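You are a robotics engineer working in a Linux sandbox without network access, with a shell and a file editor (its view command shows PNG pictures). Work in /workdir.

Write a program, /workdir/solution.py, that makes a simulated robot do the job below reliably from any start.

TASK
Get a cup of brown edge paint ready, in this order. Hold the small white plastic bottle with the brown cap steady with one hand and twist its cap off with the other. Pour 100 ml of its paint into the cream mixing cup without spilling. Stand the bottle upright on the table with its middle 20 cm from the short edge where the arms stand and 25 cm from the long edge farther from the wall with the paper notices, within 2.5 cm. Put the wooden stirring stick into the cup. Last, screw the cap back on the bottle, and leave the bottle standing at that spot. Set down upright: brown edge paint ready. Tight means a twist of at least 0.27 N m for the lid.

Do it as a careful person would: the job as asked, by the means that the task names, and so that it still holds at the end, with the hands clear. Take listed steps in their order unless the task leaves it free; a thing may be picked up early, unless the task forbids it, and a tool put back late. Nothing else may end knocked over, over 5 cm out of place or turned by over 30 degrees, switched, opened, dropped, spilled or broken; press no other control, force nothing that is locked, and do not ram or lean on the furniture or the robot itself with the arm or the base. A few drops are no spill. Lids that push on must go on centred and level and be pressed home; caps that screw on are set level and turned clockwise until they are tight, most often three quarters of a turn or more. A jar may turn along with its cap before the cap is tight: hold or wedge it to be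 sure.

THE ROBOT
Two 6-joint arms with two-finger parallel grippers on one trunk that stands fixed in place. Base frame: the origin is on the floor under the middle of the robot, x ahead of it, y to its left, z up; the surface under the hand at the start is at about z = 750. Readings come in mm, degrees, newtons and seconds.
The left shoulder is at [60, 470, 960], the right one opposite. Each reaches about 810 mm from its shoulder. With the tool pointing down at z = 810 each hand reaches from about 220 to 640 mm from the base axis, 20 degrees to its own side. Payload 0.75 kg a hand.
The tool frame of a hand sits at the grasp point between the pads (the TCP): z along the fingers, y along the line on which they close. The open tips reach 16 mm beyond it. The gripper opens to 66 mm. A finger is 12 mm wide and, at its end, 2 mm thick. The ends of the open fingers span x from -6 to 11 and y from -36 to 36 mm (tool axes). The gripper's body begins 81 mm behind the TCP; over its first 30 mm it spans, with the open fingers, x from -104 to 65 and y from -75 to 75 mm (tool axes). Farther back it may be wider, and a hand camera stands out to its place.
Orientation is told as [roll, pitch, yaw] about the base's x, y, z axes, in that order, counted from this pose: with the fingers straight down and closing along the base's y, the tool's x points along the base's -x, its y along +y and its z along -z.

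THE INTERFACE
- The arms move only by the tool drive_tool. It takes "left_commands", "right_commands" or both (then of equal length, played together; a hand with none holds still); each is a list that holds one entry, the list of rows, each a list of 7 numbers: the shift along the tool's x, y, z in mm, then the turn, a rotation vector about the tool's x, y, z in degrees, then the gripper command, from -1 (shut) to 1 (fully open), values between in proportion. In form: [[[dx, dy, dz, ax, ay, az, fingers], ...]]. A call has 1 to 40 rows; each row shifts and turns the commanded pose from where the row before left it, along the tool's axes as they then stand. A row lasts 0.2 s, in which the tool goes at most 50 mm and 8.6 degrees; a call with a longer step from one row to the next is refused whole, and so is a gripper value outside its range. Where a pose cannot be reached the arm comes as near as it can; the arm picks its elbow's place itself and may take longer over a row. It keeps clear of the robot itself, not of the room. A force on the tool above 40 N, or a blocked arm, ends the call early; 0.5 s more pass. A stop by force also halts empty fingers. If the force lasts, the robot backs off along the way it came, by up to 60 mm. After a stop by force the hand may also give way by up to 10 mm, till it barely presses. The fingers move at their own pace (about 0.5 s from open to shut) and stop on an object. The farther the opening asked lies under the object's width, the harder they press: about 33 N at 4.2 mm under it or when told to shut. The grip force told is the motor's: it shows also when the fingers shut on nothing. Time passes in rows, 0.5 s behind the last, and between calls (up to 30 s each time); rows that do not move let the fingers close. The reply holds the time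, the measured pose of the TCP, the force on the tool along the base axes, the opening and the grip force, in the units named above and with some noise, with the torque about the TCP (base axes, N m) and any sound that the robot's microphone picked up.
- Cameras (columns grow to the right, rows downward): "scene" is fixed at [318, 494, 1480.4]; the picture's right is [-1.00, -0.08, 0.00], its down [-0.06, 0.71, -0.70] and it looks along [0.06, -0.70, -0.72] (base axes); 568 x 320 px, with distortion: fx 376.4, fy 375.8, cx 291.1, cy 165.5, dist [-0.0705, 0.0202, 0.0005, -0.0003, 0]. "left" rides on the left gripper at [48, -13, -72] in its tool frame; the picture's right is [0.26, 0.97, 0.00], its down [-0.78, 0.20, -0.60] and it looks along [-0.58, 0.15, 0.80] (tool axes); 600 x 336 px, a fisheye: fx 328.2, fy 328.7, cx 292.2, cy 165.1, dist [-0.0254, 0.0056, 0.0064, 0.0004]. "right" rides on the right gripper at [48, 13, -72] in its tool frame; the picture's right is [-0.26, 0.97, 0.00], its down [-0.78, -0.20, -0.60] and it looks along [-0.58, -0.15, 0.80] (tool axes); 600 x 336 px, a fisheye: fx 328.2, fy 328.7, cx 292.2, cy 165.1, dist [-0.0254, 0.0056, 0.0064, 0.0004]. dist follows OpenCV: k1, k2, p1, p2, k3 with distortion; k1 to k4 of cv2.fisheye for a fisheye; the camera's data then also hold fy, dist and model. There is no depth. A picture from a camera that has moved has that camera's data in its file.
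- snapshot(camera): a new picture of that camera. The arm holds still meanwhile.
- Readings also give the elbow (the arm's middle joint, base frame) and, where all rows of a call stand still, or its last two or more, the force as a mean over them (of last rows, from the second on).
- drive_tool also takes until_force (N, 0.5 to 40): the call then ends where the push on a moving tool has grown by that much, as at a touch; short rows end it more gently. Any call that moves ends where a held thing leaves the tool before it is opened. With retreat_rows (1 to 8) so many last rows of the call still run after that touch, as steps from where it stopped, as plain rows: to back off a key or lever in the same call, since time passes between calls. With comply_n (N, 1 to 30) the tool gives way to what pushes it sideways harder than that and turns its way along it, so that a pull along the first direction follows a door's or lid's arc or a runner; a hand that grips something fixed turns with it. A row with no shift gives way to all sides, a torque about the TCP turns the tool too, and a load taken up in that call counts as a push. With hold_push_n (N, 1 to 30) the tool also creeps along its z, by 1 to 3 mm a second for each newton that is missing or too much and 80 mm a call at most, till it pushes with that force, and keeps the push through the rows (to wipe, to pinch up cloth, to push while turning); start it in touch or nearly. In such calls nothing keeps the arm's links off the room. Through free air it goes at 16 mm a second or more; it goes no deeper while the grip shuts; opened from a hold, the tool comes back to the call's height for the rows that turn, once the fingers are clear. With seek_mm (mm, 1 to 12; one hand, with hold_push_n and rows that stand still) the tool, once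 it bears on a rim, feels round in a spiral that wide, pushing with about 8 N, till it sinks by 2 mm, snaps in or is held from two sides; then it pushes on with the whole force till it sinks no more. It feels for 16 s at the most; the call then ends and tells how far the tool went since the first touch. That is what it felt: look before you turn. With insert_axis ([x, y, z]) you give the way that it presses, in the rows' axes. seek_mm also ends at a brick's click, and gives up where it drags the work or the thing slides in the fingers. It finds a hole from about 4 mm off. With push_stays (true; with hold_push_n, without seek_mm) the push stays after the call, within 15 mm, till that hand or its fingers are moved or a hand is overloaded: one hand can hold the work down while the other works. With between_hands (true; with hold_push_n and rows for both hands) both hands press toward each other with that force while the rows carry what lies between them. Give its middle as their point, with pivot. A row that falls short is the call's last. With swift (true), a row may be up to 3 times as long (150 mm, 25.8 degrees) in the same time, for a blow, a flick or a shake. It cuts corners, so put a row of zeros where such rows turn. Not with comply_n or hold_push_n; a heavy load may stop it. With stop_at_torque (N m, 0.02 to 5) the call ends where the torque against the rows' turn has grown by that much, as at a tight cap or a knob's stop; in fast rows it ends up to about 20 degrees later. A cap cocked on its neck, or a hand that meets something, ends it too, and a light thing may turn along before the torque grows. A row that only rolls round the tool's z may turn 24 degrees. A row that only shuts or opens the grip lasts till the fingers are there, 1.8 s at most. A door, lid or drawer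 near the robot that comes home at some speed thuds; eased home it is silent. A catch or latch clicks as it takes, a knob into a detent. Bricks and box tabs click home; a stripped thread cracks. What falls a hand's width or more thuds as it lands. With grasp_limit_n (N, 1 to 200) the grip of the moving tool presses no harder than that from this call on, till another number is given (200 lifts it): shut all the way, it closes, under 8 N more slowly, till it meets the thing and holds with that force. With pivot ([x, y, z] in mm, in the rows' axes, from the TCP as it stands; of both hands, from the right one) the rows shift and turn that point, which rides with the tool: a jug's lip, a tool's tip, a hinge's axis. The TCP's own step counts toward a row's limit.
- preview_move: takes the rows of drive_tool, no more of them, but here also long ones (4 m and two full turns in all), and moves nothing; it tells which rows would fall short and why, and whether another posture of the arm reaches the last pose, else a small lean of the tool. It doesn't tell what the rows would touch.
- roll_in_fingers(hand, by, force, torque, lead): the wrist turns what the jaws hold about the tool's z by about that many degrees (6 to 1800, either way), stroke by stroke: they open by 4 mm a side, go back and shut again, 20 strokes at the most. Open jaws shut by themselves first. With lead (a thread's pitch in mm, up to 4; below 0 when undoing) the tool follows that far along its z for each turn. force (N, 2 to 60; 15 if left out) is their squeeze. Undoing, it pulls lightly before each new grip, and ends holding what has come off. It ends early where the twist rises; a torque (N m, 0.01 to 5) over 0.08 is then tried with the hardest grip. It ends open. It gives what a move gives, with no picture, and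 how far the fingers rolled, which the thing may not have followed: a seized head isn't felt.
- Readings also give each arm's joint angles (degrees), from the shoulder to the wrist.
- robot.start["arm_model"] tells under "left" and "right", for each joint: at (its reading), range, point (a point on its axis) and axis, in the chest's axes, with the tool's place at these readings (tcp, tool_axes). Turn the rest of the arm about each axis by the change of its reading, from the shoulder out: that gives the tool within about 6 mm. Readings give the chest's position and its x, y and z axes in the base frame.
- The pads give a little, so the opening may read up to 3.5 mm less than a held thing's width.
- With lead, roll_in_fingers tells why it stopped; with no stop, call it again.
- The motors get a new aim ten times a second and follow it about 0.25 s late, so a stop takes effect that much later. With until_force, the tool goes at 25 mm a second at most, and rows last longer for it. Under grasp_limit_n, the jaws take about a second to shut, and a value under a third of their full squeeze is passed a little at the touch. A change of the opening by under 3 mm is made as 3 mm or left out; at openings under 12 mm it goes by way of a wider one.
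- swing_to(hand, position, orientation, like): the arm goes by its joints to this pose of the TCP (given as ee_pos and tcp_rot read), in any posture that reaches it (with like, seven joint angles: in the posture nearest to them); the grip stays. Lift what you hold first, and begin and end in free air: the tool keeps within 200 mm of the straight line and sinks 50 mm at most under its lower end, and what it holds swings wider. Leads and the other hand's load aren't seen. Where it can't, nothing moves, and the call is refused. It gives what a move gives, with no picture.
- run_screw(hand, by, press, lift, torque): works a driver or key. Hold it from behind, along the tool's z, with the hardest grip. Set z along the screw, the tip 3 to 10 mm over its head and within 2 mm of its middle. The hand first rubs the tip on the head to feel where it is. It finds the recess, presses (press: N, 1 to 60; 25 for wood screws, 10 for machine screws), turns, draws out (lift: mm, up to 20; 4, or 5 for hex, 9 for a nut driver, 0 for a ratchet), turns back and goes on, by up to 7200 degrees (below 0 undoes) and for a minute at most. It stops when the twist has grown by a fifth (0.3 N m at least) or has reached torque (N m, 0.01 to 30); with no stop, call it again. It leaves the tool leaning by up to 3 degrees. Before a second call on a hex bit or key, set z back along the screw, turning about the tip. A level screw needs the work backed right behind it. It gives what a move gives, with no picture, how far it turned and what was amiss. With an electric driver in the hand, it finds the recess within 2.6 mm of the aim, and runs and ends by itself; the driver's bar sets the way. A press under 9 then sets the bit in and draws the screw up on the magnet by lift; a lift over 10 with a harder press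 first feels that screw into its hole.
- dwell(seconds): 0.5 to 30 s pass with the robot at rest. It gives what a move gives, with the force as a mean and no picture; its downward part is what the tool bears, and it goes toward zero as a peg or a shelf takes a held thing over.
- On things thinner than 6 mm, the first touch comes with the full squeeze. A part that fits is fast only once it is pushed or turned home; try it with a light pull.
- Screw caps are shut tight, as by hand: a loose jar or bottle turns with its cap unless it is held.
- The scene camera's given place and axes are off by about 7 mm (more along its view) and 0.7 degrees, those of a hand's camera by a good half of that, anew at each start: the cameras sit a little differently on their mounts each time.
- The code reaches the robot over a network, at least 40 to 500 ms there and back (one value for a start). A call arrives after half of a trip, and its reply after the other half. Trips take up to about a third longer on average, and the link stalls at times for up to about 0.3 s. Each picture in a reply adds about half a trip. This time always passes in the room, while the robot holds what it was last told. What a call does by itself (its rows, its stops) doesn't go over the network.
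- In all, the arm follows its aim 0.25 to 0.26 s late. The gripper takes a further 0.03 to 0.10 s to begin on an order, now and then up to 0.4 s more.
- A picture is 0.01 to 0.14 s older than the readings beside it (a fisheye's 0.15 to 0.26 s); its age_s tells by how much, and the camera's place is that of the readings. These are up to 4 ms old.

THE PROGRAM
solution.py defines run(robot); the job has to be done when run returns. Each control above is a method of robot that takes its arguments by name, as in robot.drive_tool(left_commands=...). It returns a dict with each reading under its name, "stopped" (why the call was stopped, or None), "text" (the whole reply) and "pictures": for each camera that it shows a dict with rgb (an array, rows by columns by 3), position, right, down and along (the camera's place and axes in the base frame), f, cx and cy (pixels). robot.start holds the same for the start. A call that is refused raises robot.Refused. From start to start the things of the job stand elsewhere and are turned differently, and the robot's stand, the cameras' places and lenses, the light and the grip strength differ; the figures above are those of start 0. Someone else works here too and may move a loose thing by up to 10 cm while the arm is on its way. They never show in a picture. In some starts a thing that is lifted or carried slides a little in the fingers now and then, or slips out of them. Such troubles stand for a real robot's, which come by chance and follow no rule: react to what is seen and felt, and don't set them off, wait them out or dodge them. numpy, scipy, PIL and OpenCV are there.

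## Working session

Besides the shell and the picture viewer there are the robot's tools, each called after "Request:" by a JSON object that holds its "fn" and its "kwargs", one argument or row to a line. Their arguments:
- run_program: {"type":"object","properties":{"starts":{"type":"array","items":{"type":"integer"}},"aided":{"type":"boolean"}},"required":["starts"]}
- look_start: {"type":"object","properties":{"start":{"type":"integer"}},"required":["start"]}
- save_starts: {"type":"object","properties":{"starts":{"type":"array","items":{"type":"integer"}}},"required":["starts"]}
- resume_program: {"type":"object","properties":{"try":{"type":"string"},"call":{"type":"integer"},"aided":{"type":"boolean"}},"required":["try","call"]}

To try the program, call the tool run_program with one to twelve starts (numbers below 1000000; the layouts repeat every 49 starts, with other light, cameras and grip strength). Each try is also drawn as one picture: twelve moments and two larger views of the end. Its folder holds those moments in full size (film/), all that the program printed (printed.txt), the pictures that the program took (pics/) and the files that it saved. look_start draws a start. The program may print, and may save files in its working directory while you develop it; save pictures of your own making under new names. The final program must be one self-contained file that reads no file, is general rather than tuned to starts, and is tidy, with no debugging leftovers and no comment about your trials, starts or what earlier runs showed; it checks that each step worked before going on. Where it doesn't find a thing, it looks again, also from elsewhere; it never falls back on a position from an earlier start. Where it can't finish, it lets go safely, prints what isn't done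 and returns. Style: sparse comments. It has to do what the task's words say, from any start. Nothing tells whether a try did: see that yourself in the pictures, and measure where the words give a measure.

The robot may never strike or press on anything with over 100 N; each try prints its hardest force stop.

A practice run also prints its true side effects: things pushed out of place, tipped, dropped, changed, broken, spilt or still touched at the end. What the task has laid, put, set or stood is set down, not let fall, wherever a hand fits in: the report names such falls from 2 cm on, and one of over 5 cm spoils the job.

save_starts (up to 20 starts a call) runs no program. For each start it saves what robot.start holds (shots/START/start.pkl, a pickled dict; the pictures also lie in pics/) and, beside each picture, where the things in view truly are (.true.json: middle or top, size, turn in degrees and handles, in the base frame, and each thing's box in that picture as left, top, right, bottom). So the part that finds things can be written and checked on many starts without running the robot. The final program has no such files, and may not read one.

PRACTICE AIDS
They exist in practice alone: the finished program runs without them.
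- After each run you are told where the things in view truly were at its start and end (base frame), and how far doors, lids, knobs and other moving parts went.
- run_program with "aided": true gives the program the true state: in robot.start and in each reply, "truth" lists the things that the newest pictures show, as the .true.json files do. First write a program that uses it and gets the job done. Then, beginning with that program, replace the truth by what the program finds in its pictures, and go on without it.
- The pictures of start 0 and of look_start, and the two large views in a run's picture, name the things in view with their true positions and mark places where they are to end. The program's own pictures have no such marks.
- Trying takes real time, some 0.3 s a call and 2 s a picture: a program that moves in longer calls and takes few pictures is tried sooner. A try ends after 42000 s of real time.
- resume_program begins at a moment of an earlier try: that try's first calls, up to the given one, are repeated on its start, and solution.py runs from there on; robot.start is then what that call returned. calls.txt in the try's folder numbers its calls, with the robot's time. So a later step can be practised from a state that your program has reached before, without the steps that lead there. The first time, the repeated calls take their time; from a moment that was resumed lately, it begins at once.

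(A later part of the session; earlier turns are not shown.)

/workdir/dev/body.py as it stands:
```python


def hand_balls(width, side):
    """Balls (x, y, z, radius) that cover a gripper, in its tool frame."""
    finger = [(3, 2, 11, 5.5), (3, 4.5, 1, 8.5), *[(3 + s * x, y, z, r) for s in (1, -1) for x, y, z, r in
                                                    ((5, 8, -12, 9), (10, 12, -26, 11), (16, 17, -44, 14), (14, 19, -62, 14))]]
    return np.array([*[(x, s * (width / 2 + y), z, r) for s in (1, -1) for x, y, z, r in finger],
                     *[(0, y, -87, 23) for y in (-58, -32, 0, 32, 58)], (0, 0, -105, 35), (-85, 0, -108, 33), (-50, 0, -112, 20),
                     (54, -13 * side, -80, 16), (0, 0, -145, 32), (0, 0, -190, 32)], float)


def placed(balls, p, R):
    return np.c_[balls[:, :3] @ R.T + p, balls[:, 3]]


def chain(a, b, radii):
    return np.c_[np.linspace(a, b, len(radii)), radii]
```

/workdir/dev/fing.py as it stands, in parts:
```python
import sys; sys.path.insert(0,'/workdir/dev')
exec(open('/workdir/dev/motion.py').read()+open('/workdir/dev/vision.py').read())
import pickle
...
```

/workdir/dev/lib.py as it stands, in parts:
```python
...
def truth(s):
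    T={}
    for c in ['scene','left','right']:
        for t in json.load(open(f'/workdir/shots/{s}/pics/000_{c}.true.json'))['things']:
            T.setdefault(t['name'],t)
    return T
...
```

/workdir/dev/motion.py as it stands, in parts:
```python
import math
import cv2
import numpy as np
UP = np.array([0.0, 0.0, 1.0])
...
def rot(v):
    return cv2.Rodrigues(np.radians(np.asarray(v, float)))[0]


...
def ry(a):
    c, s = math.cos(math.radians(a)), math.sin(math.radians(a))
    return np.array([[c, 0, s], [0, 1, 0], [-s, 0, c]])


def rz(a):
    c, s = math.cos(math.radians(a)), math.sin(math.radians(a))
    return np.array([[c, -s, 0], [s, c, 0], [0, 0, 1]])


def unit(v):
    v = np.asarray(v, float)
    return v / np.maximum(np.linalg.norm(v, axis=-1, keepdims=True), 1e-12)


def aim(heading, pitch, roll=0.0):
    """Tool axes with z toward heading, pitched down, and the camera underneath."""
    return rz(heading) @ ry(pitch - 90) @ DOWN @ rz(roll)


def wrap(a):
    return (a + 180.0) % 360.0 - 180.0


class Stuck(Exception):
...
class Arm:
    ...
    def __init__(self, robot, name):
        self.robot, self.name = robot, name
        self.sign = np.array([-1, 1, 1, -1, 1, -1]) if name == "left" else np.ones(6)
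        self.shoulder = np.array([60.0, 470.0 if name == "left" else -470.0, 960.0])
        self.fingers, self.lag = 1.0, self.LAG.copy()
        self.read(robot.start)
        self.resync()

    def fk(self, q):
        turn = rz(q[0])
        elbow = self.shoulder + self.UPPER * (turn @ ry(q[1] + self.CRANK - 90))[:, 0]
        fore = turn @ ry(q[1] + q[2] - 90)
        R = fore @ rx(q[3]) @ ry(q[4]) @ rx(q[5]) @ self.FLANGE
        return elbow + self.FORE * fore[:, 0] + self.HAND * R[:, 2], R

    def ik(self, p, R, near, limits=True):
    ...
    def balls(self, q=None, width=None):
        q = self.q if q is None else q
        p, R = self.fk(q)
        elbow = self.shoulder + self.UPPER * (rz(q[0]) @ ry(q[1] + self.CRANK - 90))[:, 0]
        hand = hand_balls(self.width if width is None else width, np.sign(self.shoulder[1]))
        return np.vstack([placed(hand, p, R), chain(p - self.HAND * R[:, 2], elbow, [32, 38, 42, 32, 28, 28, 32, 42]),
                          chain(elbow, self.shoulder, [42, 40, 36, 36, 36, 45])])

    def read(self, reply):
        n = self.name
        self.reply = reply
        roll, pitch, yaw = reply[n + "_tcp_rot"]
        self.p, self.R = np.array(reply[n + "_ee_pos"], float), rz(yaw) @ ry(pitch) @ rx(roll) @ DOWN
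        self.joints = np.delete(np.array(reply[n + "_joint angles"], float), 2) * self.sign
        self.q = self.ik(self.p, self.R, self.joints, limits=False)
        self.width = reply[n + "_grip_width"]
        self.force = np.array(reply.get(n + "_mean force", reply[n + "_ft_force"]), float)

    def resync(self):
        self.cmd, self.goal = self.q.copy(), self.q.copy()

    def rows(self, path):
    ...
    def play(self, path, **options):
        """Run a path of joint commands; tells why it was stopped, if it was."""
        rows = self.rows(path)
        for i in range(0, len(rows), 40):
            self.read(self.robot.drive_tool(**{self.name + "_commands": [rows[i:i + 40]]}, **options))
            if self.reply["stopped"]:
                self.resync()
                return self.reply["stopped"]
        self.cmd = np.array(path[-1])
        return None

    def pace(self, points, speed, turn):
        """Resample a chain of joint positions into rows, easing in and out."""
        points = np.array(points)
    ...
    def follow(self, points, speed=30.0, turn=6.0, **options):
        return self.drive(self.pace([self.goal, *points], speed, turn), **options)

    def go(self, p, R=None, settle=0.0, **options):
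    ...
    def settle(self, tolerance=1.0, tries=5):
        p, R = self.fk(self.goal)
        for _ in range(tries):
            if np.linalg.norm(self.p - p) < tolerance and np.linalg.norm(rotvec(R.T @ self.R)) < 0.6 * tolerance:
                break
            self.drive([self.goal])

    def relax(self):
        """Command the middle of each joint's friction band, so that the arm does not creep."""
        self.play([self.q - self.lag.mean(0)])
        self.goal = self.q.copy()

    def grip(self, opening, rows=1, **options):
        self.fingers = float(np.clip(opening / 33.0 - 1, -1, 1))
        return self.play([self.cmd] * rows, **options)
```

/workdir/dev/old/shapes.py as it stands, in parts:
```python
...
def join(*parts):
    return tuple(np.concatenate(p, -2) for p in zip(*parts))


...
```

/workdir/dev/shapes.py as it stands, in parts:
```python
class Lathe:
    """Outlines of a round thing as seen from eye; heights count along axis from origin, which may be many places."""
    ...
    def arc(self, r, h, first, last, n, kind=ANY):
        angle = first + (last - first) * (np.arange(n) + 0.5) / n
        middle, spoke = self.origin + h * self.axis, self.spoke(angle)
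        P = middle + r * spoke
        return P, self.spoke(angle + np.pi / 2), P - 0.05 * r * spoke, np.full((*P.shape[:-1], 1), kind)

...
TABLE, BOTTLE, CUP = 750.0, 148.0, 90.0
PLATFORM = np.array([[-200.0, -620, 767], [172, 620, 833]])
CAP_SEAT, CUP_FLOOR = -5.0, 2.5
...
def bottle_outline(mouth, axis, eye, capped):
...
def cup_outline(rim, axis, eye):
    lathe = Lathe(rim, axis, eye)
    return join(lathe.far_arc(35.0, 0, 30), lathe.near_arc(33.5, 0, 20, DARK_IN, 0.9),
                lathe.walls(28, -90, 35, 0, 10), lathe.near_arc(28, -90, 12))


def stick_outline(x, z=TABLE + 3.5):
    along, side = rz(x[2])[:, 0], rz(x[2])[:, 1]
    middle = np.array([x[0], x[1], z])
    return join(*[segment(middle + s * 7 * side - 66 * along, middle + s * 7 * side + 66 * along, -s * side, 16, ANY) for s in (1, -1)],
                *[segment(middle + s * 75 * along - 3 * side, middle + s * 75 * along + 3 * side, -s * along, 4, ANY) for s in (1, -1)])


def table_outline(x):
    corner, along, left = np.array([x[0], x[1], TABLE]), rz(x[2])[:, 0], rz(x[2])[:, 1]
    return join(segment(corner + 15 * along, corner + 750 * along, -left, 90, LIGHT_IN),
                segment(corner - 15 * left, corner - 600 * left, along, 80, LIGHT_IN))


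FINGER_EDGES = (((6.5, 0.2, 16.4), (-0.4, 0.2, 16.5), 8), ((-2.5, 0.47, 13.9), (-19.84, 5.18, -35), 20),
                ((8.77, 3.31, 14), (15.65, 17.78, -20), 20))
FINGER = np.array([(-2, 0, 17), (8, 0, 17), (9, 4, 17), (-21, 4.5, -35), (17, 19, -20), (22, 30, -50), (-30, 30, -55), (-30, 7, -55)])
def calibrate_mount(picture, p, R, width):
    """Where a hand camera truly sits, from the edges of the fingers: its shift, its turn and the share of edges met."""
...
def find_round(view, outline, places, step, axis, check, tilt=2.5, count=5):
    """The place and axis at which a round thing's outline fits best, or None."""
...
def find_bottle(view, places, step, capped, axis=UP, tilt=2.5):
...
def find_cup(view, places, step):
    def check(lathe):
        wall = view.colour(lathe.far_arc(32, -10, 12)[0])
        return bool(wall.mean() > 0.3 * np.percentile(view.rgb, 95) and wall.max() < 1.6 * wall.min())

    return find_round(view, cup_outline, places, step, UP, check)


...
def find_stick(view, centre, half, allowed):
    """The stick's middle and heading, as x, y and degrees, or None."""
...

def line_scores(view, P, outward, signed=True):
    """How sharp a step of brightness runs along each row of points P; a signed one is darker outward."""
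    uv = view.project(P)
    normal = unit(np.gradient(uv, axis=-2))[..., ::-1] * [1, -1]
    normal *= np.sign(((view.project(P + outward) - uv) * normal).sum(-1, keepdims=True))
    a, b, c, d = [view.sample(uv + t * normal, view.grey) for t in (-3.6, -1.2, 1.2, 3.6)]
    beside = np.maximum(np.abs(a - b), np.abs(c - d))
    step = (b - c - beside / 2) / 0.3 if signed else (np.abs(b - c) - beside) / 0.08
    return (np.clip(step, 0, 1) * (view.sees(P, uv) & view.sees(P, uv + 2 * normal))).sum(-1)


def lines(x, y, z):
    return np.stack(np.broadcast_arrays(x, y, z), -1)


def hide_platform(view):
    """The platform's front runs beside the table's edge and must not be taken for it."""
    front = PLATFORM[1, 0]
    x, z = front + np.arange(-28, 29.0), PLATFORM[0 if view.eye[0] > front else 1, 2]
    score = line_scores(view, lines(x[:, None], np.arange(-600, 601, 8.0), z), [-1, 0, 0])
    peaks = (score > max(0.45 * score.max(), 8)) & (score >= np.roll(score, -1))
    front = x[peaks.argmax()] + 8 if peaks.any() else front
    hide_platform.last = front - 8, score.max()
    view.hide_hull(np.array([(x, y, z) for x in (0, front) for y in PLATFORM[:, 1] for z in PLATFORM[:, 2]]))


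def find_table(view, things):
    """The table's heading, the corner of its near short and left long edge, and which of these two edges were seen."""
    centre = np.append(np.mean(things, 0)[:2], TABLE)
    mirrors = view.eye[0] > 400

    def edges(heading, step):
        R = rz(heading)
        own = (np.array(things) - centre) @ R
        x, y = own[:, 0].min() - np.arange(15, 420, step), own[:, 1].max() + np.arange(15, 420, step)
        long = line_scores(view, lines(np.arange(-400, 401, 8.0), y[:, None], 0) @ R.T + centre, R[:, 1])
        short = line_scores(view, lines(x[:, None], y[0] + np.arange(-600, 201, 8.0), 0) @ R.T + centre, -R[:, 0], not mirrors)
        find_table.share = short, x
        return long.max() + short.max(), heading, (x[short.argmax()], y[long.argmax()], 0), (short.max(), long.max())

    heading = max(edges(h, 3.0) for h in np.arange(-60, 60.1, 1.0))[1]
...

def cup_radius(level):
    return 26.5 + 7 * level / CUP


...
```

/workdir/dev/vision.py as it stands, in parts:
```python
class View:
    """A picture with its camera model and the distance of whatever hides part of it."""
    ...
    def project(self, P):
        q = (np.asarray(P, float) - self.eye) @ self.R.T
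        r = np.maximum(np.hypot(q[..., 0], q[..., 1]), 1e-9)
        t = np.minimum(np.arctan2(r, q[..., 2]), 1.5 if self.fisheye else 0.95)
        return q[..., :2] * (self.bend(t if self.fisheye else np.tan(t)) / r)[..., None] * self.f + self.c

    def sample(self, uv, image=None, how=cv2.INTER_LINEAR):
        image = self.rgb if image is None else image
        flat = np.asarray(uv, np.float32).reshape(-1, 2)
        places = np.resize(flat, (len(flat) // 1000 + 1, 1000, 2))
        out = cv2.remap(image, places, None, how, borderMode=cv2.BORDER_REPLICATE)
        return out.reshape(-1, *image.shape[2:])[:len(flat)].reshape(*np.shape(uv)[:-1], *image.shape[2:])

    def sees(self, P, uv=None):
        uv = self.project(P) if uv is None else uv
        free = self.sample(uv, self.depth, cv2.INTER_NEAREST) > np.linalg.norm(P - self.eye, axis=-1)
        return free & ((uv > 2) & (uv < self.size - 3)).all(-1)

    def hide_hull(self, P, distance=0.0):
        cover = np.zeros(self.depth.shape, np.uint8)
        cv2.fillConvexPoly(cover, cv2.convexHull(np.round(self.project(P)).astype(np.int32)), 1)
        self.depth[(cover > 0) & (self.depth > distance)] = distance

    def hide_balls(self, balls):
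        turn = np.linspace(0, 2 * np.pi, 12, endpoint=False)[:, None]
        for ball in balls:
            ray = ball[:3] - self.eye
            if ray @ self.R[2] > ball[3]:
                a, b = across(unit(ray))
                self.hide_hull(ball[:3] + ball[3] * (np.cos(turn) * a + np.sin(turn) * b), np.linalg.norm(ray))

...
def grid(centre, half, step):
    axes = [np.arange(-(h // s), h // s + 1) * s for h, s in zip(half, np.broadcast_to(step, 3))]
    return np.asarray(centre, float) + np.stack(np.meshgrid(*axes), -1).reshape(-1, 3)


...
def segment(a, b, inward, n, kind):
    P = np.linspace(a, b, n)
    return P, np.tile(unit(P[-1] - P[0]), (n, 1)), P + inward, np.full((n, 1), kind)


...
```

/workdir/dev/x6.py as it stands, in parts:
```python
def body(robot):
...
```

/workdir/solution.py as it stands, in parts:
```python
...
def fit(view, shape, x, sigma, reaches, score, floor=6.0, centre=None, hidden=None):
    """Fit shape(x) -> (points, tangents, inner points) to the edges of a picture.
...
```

```bash
cd /workdir; python - <<'E'
s=open('dev/motion.py').read()
s=s.replace('''def aim(heading''','''def norm(v):
    return float(np.linalg.norm(v))


def between(a, b):
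    """The least turn that takes direction a to direction b."""
    w = np.cross(a, b)
    return rot(unit(w) * math.degrees(math.atan2(norm(w), a @ b)))


def bearing(v):
    return math.degrees(math.atan2(v[1], v[0]))


def aim(heading''')
s=s.replace('''        self.fingers, self.lag = 1.0, self.LAG.copy()
''','''        self.fingers, self.lag = 1.0, self.LAG.copy()
        self.other, self.holds, self.load, self.skew = None, None, np.zeros((0, 4)), np.eye(3)
''')
s=s.replace('''        return np.vstack([placed(hand, p, R), chain(p - self.HAND * R[:, 2], elbow, [32, 38, 42, 32, 28, 28, 32, 42]),
                          chain(elbow, self.shoulder, [42, 40, 36, 36, 36, 45])])
''','''        return np.vstack([chain(p - self.HAND * R[:, 2], elbow, [32, 38, 42, 32, 28, 28, 32, 42]),
                          chain(elbow, self.shoulder, [42, 40, 36, 36, 36, 45]), placed(np.vstack([hand, self.load]), p, R)])

    def strain(self, path):
        """A cost for nearing a straight wrist, a straight elbow or a joint's end."""
        q = np.array(path)
        ends = np.maximum(0, 9 - np.minimum(q - self.LOW, self.HIGH - q)).sum(1)
        return float((np.maximum(0, 22 - np.abs(q[:, 4])) + 0.6 * np.maximum(0, 45 - q[:, 2]) + 2 * ends).max())

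    def traces(self, poses, onward):
        """Joint paths through the poses: onward from here, or else one for each posture of the wrist."""
        firsts = [self.goal]
        if not onward:
            q = self.ik(*poses[0], np.zeros(6), limits=False)
            firsts = [wrap(q), wrap(q * [1, 1, 1, 1, -1, 1] + [0, 0, 0, 180, 0, 180])]
        for q in firsts:
            path = []
            for p, R in poses:
                q, last = self.ik(p, R, q), q
                if q is None or np.abs(q - last).max() > 70:
                    break
                path.append(q)
            else:
                yield path

    def detours(self, q):
        """Joint paths to q, more or less raised, on which the wrist is only straightened while it does not turn."""
        yield [self.goal, q]
        for raised in itertools.product((0, 12, 25, 40), repeat=2):
            ends = np.array([self.goal, q]) - np.outer(raised, [0, 1, 0, 0, 0, 0])
            side, spare = np.sign(ends[:, 4]), np.maximum(np.abs(ends[:, 4]) - 20, 0)
            ends[:, 1], ends[:, 4] = np.maximum(ends[:, 1], -70), side * (20 + spare)
            if side[0] == side[1]:
                yield [self.goal, *ends, q]
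            for share in (spare[0] / max(spare.sum(), 1), 0, 1) if side[0] != side[1] else ():
                middle = np.tile(ends[0] + share * (ends[1] - ends[0]), (2, 1))
                middle[:, 4] = 20 * side
                yield [self.goal, ends[0], *middle, ends[1], q]
''')
s=s.replace('''        yield [self.goal, q]
''','''        if self.goal[4] * q[4] > 200 or np.abs(q - self.goal)[[3, 5]].max() < 25:
            yield [self.goal, q]
''')
s=s.replace('''            self.read(self.robot.drive_tool(**{self.name + "_commands": [rows[i:i + 40]]}, **options))
''','''            self.call("drive_tool", **{self.name + "_commands": [rows[i:i + 40]]}, **options)
''')
s=s.replace('''    def resync(self):''','''    def call(self, control, **arguments):
        reply = getattr(self.robot, control)(**arguments)
        self.read(reply)
        self.other.read(reply)

    def resync(self):''')
s=s.replace('''        self.cmd = np.array(path[-1])
        return None
''','''        self.cmd = np.array(path[-1])
        if np.abs(self.cmd - self.q).max() > 25:
            self.cmd, self.goal = [self.ik(*self.fk(q), self.q, limits=False) for q in (self.cmd, self.goal)]
        return None
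''')
s=s.replace('import math\n','import itertools\nimport math\n\n')
s=s.replace('''        self.force = np.array(reply.get(n + "_mean force", reply[n + "_ft_force"]), float)
''','''        self.force = np.array(reply.get(n + "_mean force", reply[n + "_ft_force"]), float)  #D
''')
open('dev/motion.py','w').write(s)

s=open('dev/body.py').read()
s=s.replace('''    return np.array([*[(x, s * (width / 2 + y), z, r) for s in (1, -1) for x, y, z, r in finger],
                     *[(0, y, -87, 23) for y in (-58, -32, 0, 32, 58)], (0, 0, -105, 35), (-85, 0, -108, 33), (-50, 0, -112, 20),
                     (54, -13 * side, -80, 16), (0, 0, -145, 32), (0, 0, -190, 32)], float)
''','''    body = [*[(0, y, -87, 23) for y in (-58, -32, 0, 32, 58)], (0, 0, -105, 35), (-85, 0, -108, 33), (-50, 0, -112, 20),
            (54, -13 * side, -80, 16), (0, 0, -145, 32), (0, 0, -190, 32)]
    return np.array(body + [(x, s * (width / 2 + y), z, r) for s in (1, -1) for x, y, z, r in finger], float)
''')
s+='''

def bottle_balls(mouth, axis):
    depths, radii = np.array([[7, 22, 50, 68, 88, 108, 128], [17, 19, 29, 30, 30, 30, 31]])
    return np.c_[mouth - np.outer(depths, axis), radii]


def post_gap(balls, top, radius):
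    out, above = np.linalg.norm(balls[:, :2] - top[:2], axis=1) - radius, balls[:, 2] - top[2]
    return (np.hypot(np.maximum(out, 0), np.maximum(above, 0)) + np.minimum(np.maximum(out, above), 0) - balls[:, 3]).min()


def ball_gap(a, b):
    return (np.linalg.norm(a[:, None, :3] - b[:, :3], axis=-1) - a[:, 3:] - b[:, 3]).min()


def in_sight(eye, P, balls):
    rays, centres = P - eye, balls[:, :3] - eye
    share = np.clip(rays @ centres.T / (rays * rays).sum(1)[:, None], 0, 1)
    return (np.linalg.norm(share[..., None] * rays[:, None] - centres, axis=-1) > balls[:, 3]).all(1)
'''
open('dev/body.py','w').write(s)

s=open('dev/shapes.py').read()
a=s.index('def table_outline'); b=s.index('FINGER_EDGES =')
s=s[:a]+'''def corner_outline(x):
    corner, long, short = np.array([x[0], x[1], TABLE]), rz(x[2]), rz(x[3])
    return join(segment(corner + 10 * long[:, 0], corner + 220 * long[:, 0], -long[:, 1], 40, LIGHT_IN),
                segment(corner - 10 * short[:, 1], corner - 220 * short[:, 1], short[:, 0], 40, LIGHT_IN))


'''+s[b:]
a=s.index('def line_scores'); b=s.index('def cup_radius')
s=s[:a]+'''def line_scores(view, P, outward, signed=True):
    """How sharp a step of brightness runs along each row of points P; a signed one is darker outward."""
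    uv = view.project(P)
    normal = unit(np.gradient(uv, axis=-2))[..., ::-1] * [1, -1]
    pixels = ((view.project(P + outward) - uv) * normal).sum(-1, keepdims=True)
    normal *= np.sign(pixels) * np.maximum(1.2, 0.6 * np.abs(pixels))
    a, b, c, d = [view.sample(uv + t * normal, view.grey) for t in (-3, -1, 1, 3)]
    beside = np.maximum(np.abs(a - b), np.abs(c - d))
    step = (b - c - beside / 2) / 0.3 if signed else (np.abs(b - c) - beside) / 0.08
    return (np.clip(step, 0, 1) * (view.sees(P, uv) & view.sees(P, uv + 2 * normal))).sum(-1)


def lines(x, y, z):
    return np.stack(np.broadcast_arrays(x, y, z), -1)


def hide_platform(view):
    """The platform's front runs beside the table's edge and must not be taken for it."""
    front = PLATFORM[1, 0]
    x, z = front + np.arange(-28, 29.0), PLATFORM[0 if view.eye[0] > front else 1, 2]
    score = line_scores(view, lines(x[:, None], np.arange(-600, 601, 8.0), z), [-1, 0, 0])
    peaks = (score > max(0.45 * score.max(), 8)) & (score >= np.roll(score, -1))
    front = x[peaks.argmax()] + 8 if peaks.any() and not view.fisheye else front + 5
    for y in np.arange(PLATFORM[0, 1], PLATFORM[1, 1], 40):
        view.hide_hull(np.array(list(itertools.product((60, front), (y, y + 42), PLATFORM[:, 2]))))


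def find_corner(view, guess, reach, step, headings):
    """The table's heading, the corner of its near short and left long edge, and how well each of the two shows."""
    offsets, run = np.arange(-reach, reach + 0.1, step)[:, None], np.arange(0, 400 if view.fisheye else 700, 8.0)
    best = []
    for heading in headings:
        R = rz(heading)
        # Seen toward the robot, the steel mirrors the dark platform, so that edge may be the darker side.
        short = line_scores(view, lines(offsets, -run, 0) @ R.T + guess, -step * R[:, 0], view.eye[0] < 400)
        long = line_scores(view, lines(run, offsets, 0) @ R.T + guess, step * R[:, 1])
        corner = guess + R @ [offsets[short.argmax(), 0], offsets[long.argmax(), 0], 0]
        best.append((heading, corner, np.array([short.max(), long.max()])))
    return max(best, key=lambda found: np.sqrt(found[2]).sum())


'''+s[b:]
open('dev/shapes.py','w').write(s)
E
cat > dev/plan.py <<'E'


class Room:
    """Where the things are, and how the arms get round them."""

    def __init__(self, robot):
        self.robot, self.left, self.right = robot, Arm(robot, "left"), Arm(robot, "right")
        self.left.other, self.right.other = self.right, self.left
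        self.mouth = self.cup = self.stick = self.handle = None

    def gap(self, arm, q, other, width=None, touching=()):
        balls = arm.balls(q, width)
        low = balls[:BODY_BALLS] if "table" in touching else balls
        outside = np.maximum(np.maximum(PLATFORM[0] - balls[:, :3], balls[:, :3] - PLATFORM[1]), 0)
        # Beyond the strip of table that the job uses lie other things, to be passed well above.
        floor = TABLE + np.clip(-330 - low[:, 1], 0, 110)
        gaps = [2 * (low[:, 2] - low[:, 3] - floor).min() + 5, (np.linalg.norm(outside, axis=1) - balls[:, 3]).min() + 8]
        if "arm" not in touching:
            gaps.append(ball_gap(balls, other) - 5)
        if self.cup is not None and "cup" not in touching:
            gaps.append(post_gap(balls, self.cup, 35))
        if self.mouth is not None and "bottle" not in (*touching, arm.holds, arm.other.holds):
            gaps += [post_gap(balls, self.mouth + 3 * UP, 17), post_gap(balls, self.mouth - 36 * UP, 28)]
        if self.handle is not None:
            gaps.append(post_gap(balls, self.handle, 28))
        return min(gaps)

    def rank(self, arm, choices, need=10, want=40, onward=False, other=None, **how):
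        """Of choices (cost, poses, tag), the one with the best joint path, as (cost, path, tag), or None."""
        other, best = arm.other.balls() if other is None else other, None
        paths = [(cost + arm.strain(path) + 0.02 * np.abs(path[0] - arm.goal).sum(), path, tag)
                 for cost, poses, tag in choices for path in arm.traces(poses, onward)]
        for cost, path, tag in sorted(paths, key=lambda choice: choice[0]):
            if best and cost >= best[0]:
                break
            gap = want
            for q in path[::-1]:
                gap = min(gap, self.gap(arm, q, other, **how))
                if gap < need:
                    break
            if gap >= need and (not best or cost + want - gap < best[0]):
                best = cost + want - gap, path, tag
                self.last_gap = gap  #D
        return best

    def plan(self, arm, choices, purpose, **how):
        best = self.rank(arm, choices, **how)
        if best is None:
            raise Stuck(f"the {arm.name} hand finds no clear way to {purpose}")
        note("plan", purpose, round(best[0]), "gap", round(self.last_gap), best[1][-1].round())  #D
        return best[1:]

    def travel(self, arm, q):
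        other, best = arm.other.balls(), None
        ends = [self.gap(arm, end, other) for end in (arm.goal, q)]
        for length, path in sorted(((np.abs(np.diff(path, axis=0)) @ [1, 1, 1, 0.3, 0.3, 0.3]).sum(), np.array(path).tolist())
                                   for path in arm.detours(q)):
            if best and length >= best[0]:
                break
            steps = arm.pace(path, 25, 10)
            places = np.array([arm.fk(step)[0] for step in steps])
            wanted = np.minimum(45, np.min([end + 0.25 * np.linalg.norm(places - arm.fk(at)[0], axis=1)
                                            for end, at in zip(ends, (arm.goal, q))], 0))
            gaps = np.array([self.gap(arm, step, other) for step in steps])
            cost = length + 6 * max((wanted - gaps).max(), 0)
            if gaps.min() > min(12, min(ends) - 4) and (not best or cost < best[0]):
                best = cost, path
        if best is None:
            raise Stuck(f"the {arm.name} hand finds no clear way")
        self.check(arm, arm.follow(best[1][1:], speed=36, turn=8))

    def check(self, arm, stopped):
        if stopped:
            raise Stuck(f"the {arm.name} hand was stopped: {stopped}")

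    def park(self, arm):
        self.travel(arm, np.array([10 if arm is self.right else -25, 0, 90, 0, 90, np.clip(arm.goal[5], -90, 90)], float))

    def viewpoints(self, arm, target, distances, rises, azimuths, spots=((0, -0.17),)):
        """Tool poses from which the hand's camera has the target at one of those spots of its picture."""
        eye, axes = arm.camera
        for spot, distance, rise, azimuth in itertools.product(spots, distances, rises, azimuths):
            ray, back = unit([*spot, 1]) @ axes, rz(azimuth) @ ry(-rise)[:, 0]
            first = between(ray, -back)
            for spin in range(0, 360, 20):
                R = rot(spin * back) @ first
                if R[2, 2] < -0.15:
                    yield target + distance * back - R @ eye, R
E
sed -i 's/^def hand_balls/BODY_BALLS = 25\n\n\ndef hand_balls/' dev/body.py
cat > dev/job.py <<'E'


class Watch(Room):
    """Finds the things and the table's spot, and keeps their places up to date."""

    def __init__(self, robot):
        super().__init__(robot)
        self.mounts, self.bias, self.capped = {"scene": ()}, np.zeros(3), True
        for arm in (self.left, self.right):
            picture = robot.start["pictures"][arm.name]
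            self.mounts[arm.name] = calibrate_mount(picture, arm.p, arm.R, arm.width)[:2]
            view = self.look(arm.name, picture)
            arm.camera = (view.eye - arm.p) @ arm.R, view.R @ arm.R

    def look(self, camera, picture=None):
        view = View(picture or self.robot.snapshot(camera=camera)["pictures"][camera], *self.mounts[camera])
        if camera == "scene":
            view.eye += self.bias
        for arm in (self.left, self.right):
            if arm.name != camera:
                view.hide_balls(arm.balls()[:-len(arm.load) if arm.holds == "bottle" else None])
                continue
            for side in (1, -1):
                view.hide_hull((FINGER + [0, arm.width / 2, 0]) * [1, side, 1] @ arm.R.T + arm.p)
        return view

    def peer(self, arm, target, distances=(300, 360), rises=(60, 75), azimuths=range(0, 360, 30)):
        poses = self.viewpoints(arm, np.array(target, float), distances, rises, azimuths)
        self.travel(arm, self.plan(arm, [(0, [pose], None) for pose in poses], "look", need=25, want=50)[0][0])
        return self.look(arm.name)

    def views(self, arm):
        """The scene camera's view, then that of the hand from one place after another."""
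        yield self.look("scene")
        for place in ((420, -60), (350, 80), (560, 60), (560, -140), (340, -200)):
            try:
                yield self.peer(arm, (*place, TABLE + 50))
            except Stuck:
                continue

    def levelled(self, view, found, z=None):
        """The place of an upright thing, set right by the lean that it seems to have and by its known height."""
        place, axis = found
        if not view.fisheye:
            return place
        place = view.eye + between(axis, UP) @ (place - view.eye)
        return view.eye + (place - view.eye) * (z - view.eye[2]) / (place[2] - view.eye[2])

    def spot_bottle(self, view, near=(475, -30), reach=340):
        found = find_bottle(view, grid([*near[:2], TABLE + BOTTLE], [reach, reach, 0], 5), 5, self.capped)
        return found and [self.levelled(view, found, TABLE + BOTTLE)]

    def spot_cup(self, view, near=(475, -30), reach=340):
        found = find_cup(view, grid([*near[:2], TABLE + CUP], [reach, reach, 0], 5), 5)
        return found and [self.levelled(view, found, TABLE + CUP)]

    def spot_stick(self, view, near=(450, -30), reach=380):
        view.hide_balls(bottle_balls(self.mouth, UP))
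        view.hide_balls(chain(self.cup - 15 * UP, self.cup - 65 * UP, [36, 33, 30]))
        found = find_stick(view, near, reach, lambda P: self.on_table(P, 0, 600))
        return found is not None and [found]

    def seek(self, name, arm):
        for view in self.views(arm):
            found = getattr(self, "spot_" + name)(view)
            if found:
                note("seek", name, view.fisheye, found[0])  #D
                return found[0]
        raise Stuck(f"the {name} is not to be found")

    def cup_moved(self):
        found = self.spot_cup(self.look("scene"), self.cup, 130)
        if found and norm((found[0] - self.cup)[:2]) > 18 and find_round.share > 0.65:
            note("cup moved", self.cup, found[0])  #D
            self.cup[:2] = found[0][:2]
            return True
        return False

    def sight_bottle(self, arm, reach):
        """Measure the standing bottle from close by; this also tells how the hand truly leans."""
        view = self.look(arm.name)
        if arm.holds == "cap":
            hide_cap(view, arm)
        expected = arm.p + (self.mouth - arm.p) @ arm.skew
        for half, high, step in ((min(reach, 10), 4, 2), (min(reach, 36), 9, 3), (reach, 5, 5))[:1 + (reach > 10) + (reach > 36)]:
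            found = find_bottle(view, grid(expected, [half, half, high], step), step, self.capped, UP @ arm.skew)
            if found and (find_round.share > 0.65 or half == reach):
                break
        if found:
            arm.skew = between(unit(found[1] + 0.5 * UP @ arm.skew * (reach <= 10)), UP)
            self.mouth = arm.p + arm.skew @ (found[0] - arm.p)
            note("sight", arm.name, self.mouth, np.degrees(found[1][:2]), round(find_round.share, 2), "tool", (found[0] - arm.p) @ arm.R)  #D
        return bool(found)

    def align_scene(self):
        """Shift the scene camera so that it agrees with the hand on the bottle's place."""
        found = self.spot_bottle(self.look("scene"), self.mouth, 40)
        shift = (self.mouth - (found[0] if found else self.first_seen + self.bias)) * [1, 1, 0]
        if norm(self.bias + shift) < 36:
            self.bias += shift
            self.cup += shift
        note("bias", self.bias, bool(found))  #D

    def survey(self):
        scene = self.look("scene", self.robot.start["pictures"]["scene"])
        self.mouth, self.cup = self.seek("bottle", self.right), self.seek("cup", self.left)
        self.first_seen = self.mouth.copy()
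        for guess in ((230, 130), (240, -10), (330, 230)):
            corner, heading, sure = np.array([*guess, TABLE]), 0, 0
            for distance in (330, 210, 210):
                view = self.peer(self.left, corner + rz(heading) @ [40, -40, 0], [distance], [62], heading + np.array([95, 110]))
                hide_platform(view)
                heading, found, _ = find_corner(view, corner, 200, 5.0, np.arange(-60, 61, 1.5))
                x, met, _ = fit(view, corner_outline, [*found[:2], heading, heading], [10, 10, 3, 3], (10, 6, 3, 2), floor=6.0)
                note("corner", x, met[:40].sum(), met[40:].sum())  #D
                if min(met[:40].sum(), met[40:].sum()) < 10:
                    break
                sure = distance < 300 and norm(x[:2] - corner[:2]) < 40
                corner, heading = np.array([*x[:2], TABLE]), x[2:].mean()
                if sure:
                    hide_platform(scene)
                    self.corners = (heading, corner), find_corner(scene, corner, 45, 1.0, heading + np.arange(-5, 5.1, 0.25))
                    note("scene corner", self.corners[1])  #D
                    return
        raise Stuck("the table's corner is not to be found")

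    def table(self):
        """The table's corner and axes, from the hand's view and from those edges that the scene camera shows."""
        (heading, corner), (scene_heading, scene_corner, scores) = self.corners
        R = rz(scene_heading if scores.max() > 35 else heading)
        apart = (scene_corner + self.bias - corner) @ R
        return corner + R @ (0.5 * apart * np.append(scores > [20, 12], 0) * (np.abs(apart) < 28)), R

    def on_table(self, P, margin, width):
        corner, R = self.table()
        u, v = np.moveaxis((P - corner) @ R, -1, 0)[:2]
        return (u > margin) & (v < -margin) & (v > -width)

    def spot(self):
        corner, R = self.table()
        return corner + R @ [200, -250, BOTTLE]


def hide_cap(view, arm):
    lathe = Lathe(arm.p + arm.R @ arm.load[0, :3], arm.R[:, 2], view.eye)
    view.hide_hull(np.vstack([lathe.arc(17.5, h, 0, 2 * np.pi, 20)[0] for h in (-8.5, 8.5)]))
E
cat > dev/steps.py <<'E'


PITCH, GRASP, CAP_DEPTH = 7.0, 62.0, 7.0
TILTS = np.array([0, 15, 30, 45, 55, 62, 70, 78, 86, 94, 102, 114.0])
HELD_ML = np.array([[40, 52, 60, 68, 72, 76, 80, 84, 88, 92, 96, 100, 104, 114], [320, 285, 260, 238, 223, 200, 166, 127, 89, 55, 28, 14, 6, -14.0]])


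class Job(Watch):
    def side_grasps(self, mouth):
        for off in range(-80, 81, 5):
            heading = bearing(mouth - self.left.shoulder) + off
            R, ahead = aim(heading, PITCH), rz(heading)[:, 0]
            yield 0.1 * abs(off), [(mouth - GRASP * UP - back * ahead, R) for back in (95, 70, 45, 20, 0)], heading

    def cap_grasps(self, leans, wrist=None):
        arm, cap = self.right, self.mouth + CAP_SEAT * UP
        for lean in leans:
            for heading in bearing(cap - arm.shoulder) + (np.arange(-30, 31, 15) if lean else np.arange(0, 360, 4)):
                R = aim(heading, 90 - lean)
                poses = [(cap - CAP_DEPTH * R[:, 2] + high * UP, R) for high in (70, 30, 0)]
                q = arm.ik(*poses[-1], np.array([0, 0, 0, 0, 90, 0]))
                if q is not None:
                    yield lean + (0 if wrist is None else 3 * abs(q[5] - wrist)), poses, R

    def under_right(self, mouth):
        return norm((mouth - self.right.shoulder)[:2]) < 556

    def work_spot(self):
        """The nearest free place that suits both hands."""
        places = grid(self.mouth, [240, 240, 0], 12)
        away = lambda point: np.linalg.norm((places - point)[:, :2], axis=1)
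        good = self.on_table(places, 60, 330) & (away(self.right.shoulder) < 540) & (away(self.left.shoulder) < 735)
        good &= (away(self.cup) > 105) & (away(self.spot()) > 40)
        if self.handle is None:
            self.stick = self.seek("stick", self.right)
            good &= np.all([away(point) > 45 for point in stick_outline(self.stick)[0]], 0)
        for i in np.argsort(away(self.mouth) + np.maximum(0, 160 - away(self.cup))):
            if good[i] and self.rank(self.left, self.side_grasps(places[i]), need=20, width=66, touching=("bottle", "arm")):
                return places[i]
        raise Stuck("there is no free place for the bottle")

    def close_on_bottle(self, arm, widths):
        arm.relax()
        arm.grip(0)
        note("closed", arm.name, arm.width)  #D
        if not widths[0] < arm.width < widths[1]:
            arm.grip(66)
            return False
        arm.mouth, arm.up = (self.mouth - arm.p) @ arm.R, UP @ arm.R
        arm.holds, arm.load = "bottle", bottle_balls(arm.mouth, arm.up)
        arm.seen = self.bottle_in_hand() if arm is self.left else None
        return True

    def bottle_in_hand(self):
        arm = self.left
        near, axis = getattr(arm, "seen", None) or (arm.mouth, UP @ arm.skew @ arm.R)
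        found = find_bottle(self.look("left"), grid(arm.p + arm.R @ near, [6, 6, 6], 2), 2, self.capped, arm.R @ axis)
        note("in hand", found and ((found[0] - arm.p) @ arm.R, np.degrees(found[1] @ arm.R)), round(find_round.share, 2))  #D
        return found and ((found[0] - arm.p) @ arm.R, found[1] @ arm.R)

    def take_bottle(self):
        arm = self.left
        arm.grip(66)
        for _ in range(6):
            aimed = self.mouth.copy()
            path, heading = self.plan(arm, self.side_grasps(aimed), "the bottle", touching=("bottle",))
            self.travel(arm, path[0])
            arm.skew, ahead = np.eye(3), rz(heading)[:, 0]
            if not self.sight_bottle(arm, 130):
                self.park(arm)
                self.mouth = self.seek("bottle", arm)
                continue
            if self.cup_moved() or norm((self.mouth - aimed)[:2]) > 25:
                continue
            for back, reach in ((80, 10), (48, 10), (-2, 0)):
                self.check(arm, arm.go(self.mouth - GRASP * UP - back * ahead, arm.skew.T @ aim(heading, PITCH), speed=10, settle=1.0))
                if reach and not self.sight_bottle(arm, reach):
                    break
                if back == 80 and self.capped:
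                    self.align_scene()
            else:
                if self.close_on_bottle(arm, (46, 58)):
                    self.cup[2] = self.mouth[2] - BOTTLE + CUP
                    return
            self.back_off(arm)
        raise Stuck("the bottle could not be gripped")

    def back_off(self, arm, length=90):
        p, R = arm.fk(arm.goal)
        way = UP if arm is self.right else -unit(R[:, 2] * [1, 1, 0])
        self.check(arm, arm.go(p + length * way, speed=12))

    def reach_cap(self, leans, wrist=None, close=True):
        """Bring the open right hand over the cap and, if close, round it."""
        arm = self.right
        for _ in range(6):
            aimed = self.mouth.copy()
            path, R = self.plan(arm, self.cap_grasps(leans, wrist), "the cap", touching=("bottle", "arm"))
            self.travel(arm, path[0])
            arm.skew = np.eye(3)
            if not self.sight_bottle(arm, 130):
                self.park(arm)
                self.mouth = self.seek("bottle", arm)
                continue
            if not close:
                return
            if norm((self.mouth - aimed)[:2]) > 35:
                continue
            for high, tolerance in ((35, 1.0), (0, 0.7), (0, 0.5), (0, 0.5)):
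                target = self.mouth + CAP_SEAT * UP - CAP_DEPTH * R[:, 2] + high * UP
                if norm((target - arm.p) * [1, 1, 0.5]) < 0.7:
                    break
                self.check(arm, arm.go(target, arm.skew.T @ R, speed=8, settle=tolerance))
                arm.relax()
                if not self.sight_bottle(arm, 10):
                    break
            if norm(self.mouth + CAP_SEAT * UP - CAP_DEPTH * R[:, 2] - arm.p) < 2.5:
                return
            self.back_off(arm, 50)
        raise Stuck("the cap could not be reached")

    def upright(self, arm):
        R = arm.fk(arm.goal)[1]
        return between(R @ arm.up, UP) @ R

    def carries(self, arm, end, turn):
        """Poses that take the bottle upright to end, past the cup or over it."""
        p, R = arm.fk(arm.goal)
        start, R = p + R @ arm.mouth, self.upright(arm)
        for lift in (28, 120):
            z = max(TABLE + BOTTLE + lift, min(start[2], end[2]))
            n = int(max(norm(end - start) / 25, abs(turn) / 8)) + 2
            places = [(*start[:2], z)], np.linspace((*start[:2], z), (*end[:2], z), n)[1:], np.linspace((*end[:2], z), end, 4)[1:]
            turns = [0, *np.linspace(0, turn, n)[1:], turn, turn, turn]
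            yield lift / 5, [(place - rz(a) @ R @ arm.mouth, rz(a) @ R) for place, a in zip(np.vstack(places), turns)]

    def carry(self, arm, place):
        """Stand the held bottle with its mouth at place, and keep hold of it."""
        def choices():
            for turn in range(-100, 101, 10):
                for cost, poses in self.carries(arm, place + 15 * UP, turn):
                    p, R = poses[-1]
                    way = UP if arm is self.right else -unit(R[:, 2] * [1, 1, 0])
                    yield cost + 0.05 * abs(turn), poses + [(p - 15 * UP + length * way, R) for length in (0, 45, 90)], None

        path, _ = self.plan(arm, choices(), "carry the bottle", onward=True, width=66, touching=("table",))
        self.check(arm, arm.follow(path[:-3], speed=18, turn=4))
        arm.settle(1.5)
        if arm is self.left:
            self.bottle_in_hand()
        p, R = arm.fk(arm.goal)
        for depth in range(21, 42, 4):
            self.check(arm, arm.go(p - depth * UP, speed=4, free=False))
            note("down", depth, (arm.p - p).round(1))  #D
            if arm.p[2] > p[2] - depth + 3:
                arm.relax()
                self.mouth = arm.p + arm.R @ arm.mouth
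                return
        raise Stuck("the bottle does not come to rest on the table")

    def let_go(self, arm):
        arm.relax()
        arm.grip(66, rows=2)
        arm.holds, arm.load, arm.seen = None, np.zeros((0, 4)), None
        self.back_off(arm, 90 if arm is self.left else 50)

    def hold_bottle(self):
        """End with the left hand holding the bottle on the table, where the right hand can stand over it."""
        if self.capped:
            if self.rank(self.right, self.cap_grasps((0, 15, 30, 45)), touching=("bottle", "arm")):
                self.reach_cap((0, 15, 30, 45), close=False)
                self.align_scene()
            best = self.rank(self.left, self.side_grasps(self.mouth), touching=("bottle", "arm"))
            if best is None or best[0] > 45:
                place = self.work_spot()
                self.reach_cap((0, 15, 30, 45))
                if not self.close_on_bottle(self.right, (28, 36)):
                    raise Stuck("the bottle could not be taken by its cap")
                self.carry(self.right, place)
                self.let_go(self.right)
            self.park(self.right)
        place = None if self.under_right(self.mouth) else self.work_spot()
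        self.take_bottle()
        if not self.under_right(self.mouth):
            self.carry(self.left, self.work_spot() if place is None else place)

    def uncap(self):
        arm, kept = self.right, self.mouth.copy()
        for _ in range(3):
            self.reach_cap((0,), 160)
            arm.grip(0)
            note("cap width", arm.width)  #D
            if 28 < arm.width < 36:
                cap = (self.mouth + CAP_SEAT * UP - arm.p) @ arm.skew @ arm.R
                p, high = arm.p.copy(), self.left.p[2]
                self.check(arm, arm.follow([arm.goal - [0, 0, 0, 0, 0, arm.goal[5] + 166]], turn=8, free=False))
                note("turned", arm.p - p, self.left.p[2] - high)  #D
                stopped = arm.go(arm.fk(arm.goal)[0] + 14 * UP, speed=4, free=False)
                note("pulled", arm.p - p, self.left.p[2] - high)  #D
                if not stopped and arm.p[2] > p[2] + 10 and self.left.p[2] < high + 2.5:
                    arm.holds, arm.load = "cap", np.array([[*cap, 19]])
                    self.back_off(arm, 40)
                    self.capped = False
                    if self.sight_bottle(arm, 10) and arm.width > 28:
                        self.mouth = kept
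                        return
                    raise Stuck("the bottle does not look open")
                arm.go(p + 3 * UP, speed=4, free=False)
            self.let_go(arm)
        raise Stuck("the cap does not come off")

    def pour_pose(self, R, side, tilt, high):
        """The left hand's pose with the bottle, upright at R, tilted to that side and its lip so high over the cup."""
        ahead = unit(R[:, 2] * [1, 1, 0])
        out, turn = side * np.cross(ahead, UP), rot(side * -tilt * ahead)
        lip = self.cup + np.interp(tilt, [0, 30, 55], [-85, -30, 4]) * out + high * UP
        return lip - 13 * turn @ out - turn @ R @ self.left.mouth, turn @ R

    def pour_heights(self, R, side):
        """For each tilt, the lowest height of the lip at which bottle and hand stay clear of the cup."""
        arm, heights = self.left, []
        balls = np.vstack([hand_balls(arm.width, 1), arm.load])
        for tilt in TILTS:
            margin = np.interp(tilt, [45, 62], [20, 6])
            heights.append(next((high for high in np.arange(np.interp(tilt, [0, 90], [90, 16]), 160, 2) if post_gap(
                placed(balls, *self.pour_pose(R, side, tilt, high)), self.cup, 35) > margin), 160))
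        return np.maximum.accumulate(heights[::-1])[::-1]

    def plan_pour(self):
        """The way of pouring, and the right hand's posture from which it sees the paint rise."""
        left, right = self.left, self.right
        level, ways, mask = self.upright(left), [], self.look("right")
        hide_cap(mask, right)
        for side in (1, -1):
            heights = self.pour_heights(level, side)

            def choices():
                for turn in range(-100, 101, 10):
                    R = rz(turn) @ level
                    tilting = [self.pour_pose(R, side, *at) for at in zip(TILTS, heights)]
                    for cost, poses in self.carries(left, tilting[0][0] + R @ left.mouth, turn):
                        yield cost + 0.05 * abs(turn), poses + tilting[1:], (R, side, heights)

            best = self.rank(left, choices(), onward=True, touching=("arm", "table", "cup"))
            if best:
                ways.append(best)
        found = []
        for cost, path, way in ways:
            sweep = np.vstack([left.balls(q) for q in path[-len(TILTS)::2] + path[:-len(TILTS):3]])
            best = self.rank(right, self.pour_views(mask, path[-4]), need=18, other=sweep)
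            if best:
                found.append((cost + best[0], way, best[1][0]))
                note("pour way", way[1], round(cost), round(best[0]), round(self.last_gap), best[2], path[-4].round(), best[1][0].round())  #D
        if not found:
            raise Stuck("there is no way to pour and watch")
        return min(found, key=lambda way: way[0])[1:]

    def pour_views(self, mask, q):
        left, right = self.left, self.right
        (p, R), balls = left.fk(q), left.balls(q)
        for azimuth, distance in itertools.product(range(150, 400, 15), (210, 250, 300)):
            eye = self.cup + distance * rz(azimuth) @ ry(-59)[:, 0]
            cup = Lathe(self.cup, UP, eye)
            line, rim = cup.arc(30, -47, 1.9, 4.4, 15)[0], cup_outline(self.cup, UP, eye)[0][::3]
            neck = bottle_outline(p + R @ left.mouth, R @ left.up, eye, False)[0][:50:3]
            P = np.vstack([line, rim, neck])
            clear = np.r_[in_sight(eye, P[:-len(neck)], balls), in_sight(eye, neck, balls[:-len(left.load)])]
            weight = np.r_[np.full(len(line), 5), np.full(len(rim) + len(neck), 2)]
            if clear[:len(line)].sum() < 11:
                continue
            for at, turned in self.viewpoints(right, self.cup, [distance], [59], [azimuth], ((-0.33, -0.3), (-0.6, -0.3))):
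                seen = clear & mask.sees((P - at) @ turned @ right.R.T + right.p)
                yield weight @ ~seen + 0.15 * (distance - 210), [(at, turned)], (azimuth, distance, int(weight @ ~seen))
E
cat > dev/mock.py <<'E'
PARTS=['motion','body','vision','shapes','plan','job','steps']; exec(open('/workdir/dev/env.py').read())
import time
NOTES=[]
def note(*a): NOTES.append(a)
class Fake:
    def __init__(s,n): s.start=start(n); s.T=truth(n)
def fplay(self,path,**o):
    self.rows(path); self.cmd=np.array(path[-1]); self.q=self.goal.copy(); self.p,self.R=self.fk(self.q); return None
Arm.play=fplay
def ffollow(self,points,**o):
    self.goal=np.array(points[-1],float); self.cmd=self.goal.copy(); self.q=self.goal.copy(); self.p,self.R=self.fk(self.q)
    if self.holds=='bottle':
        low=898-(self.p+self.R@self.mouth)[2]
        if low>0 and (self.R@self.up)[2]>.99: self.p=self.p+low*UP; self.q=self.ik(self.p,self.R,self.q)
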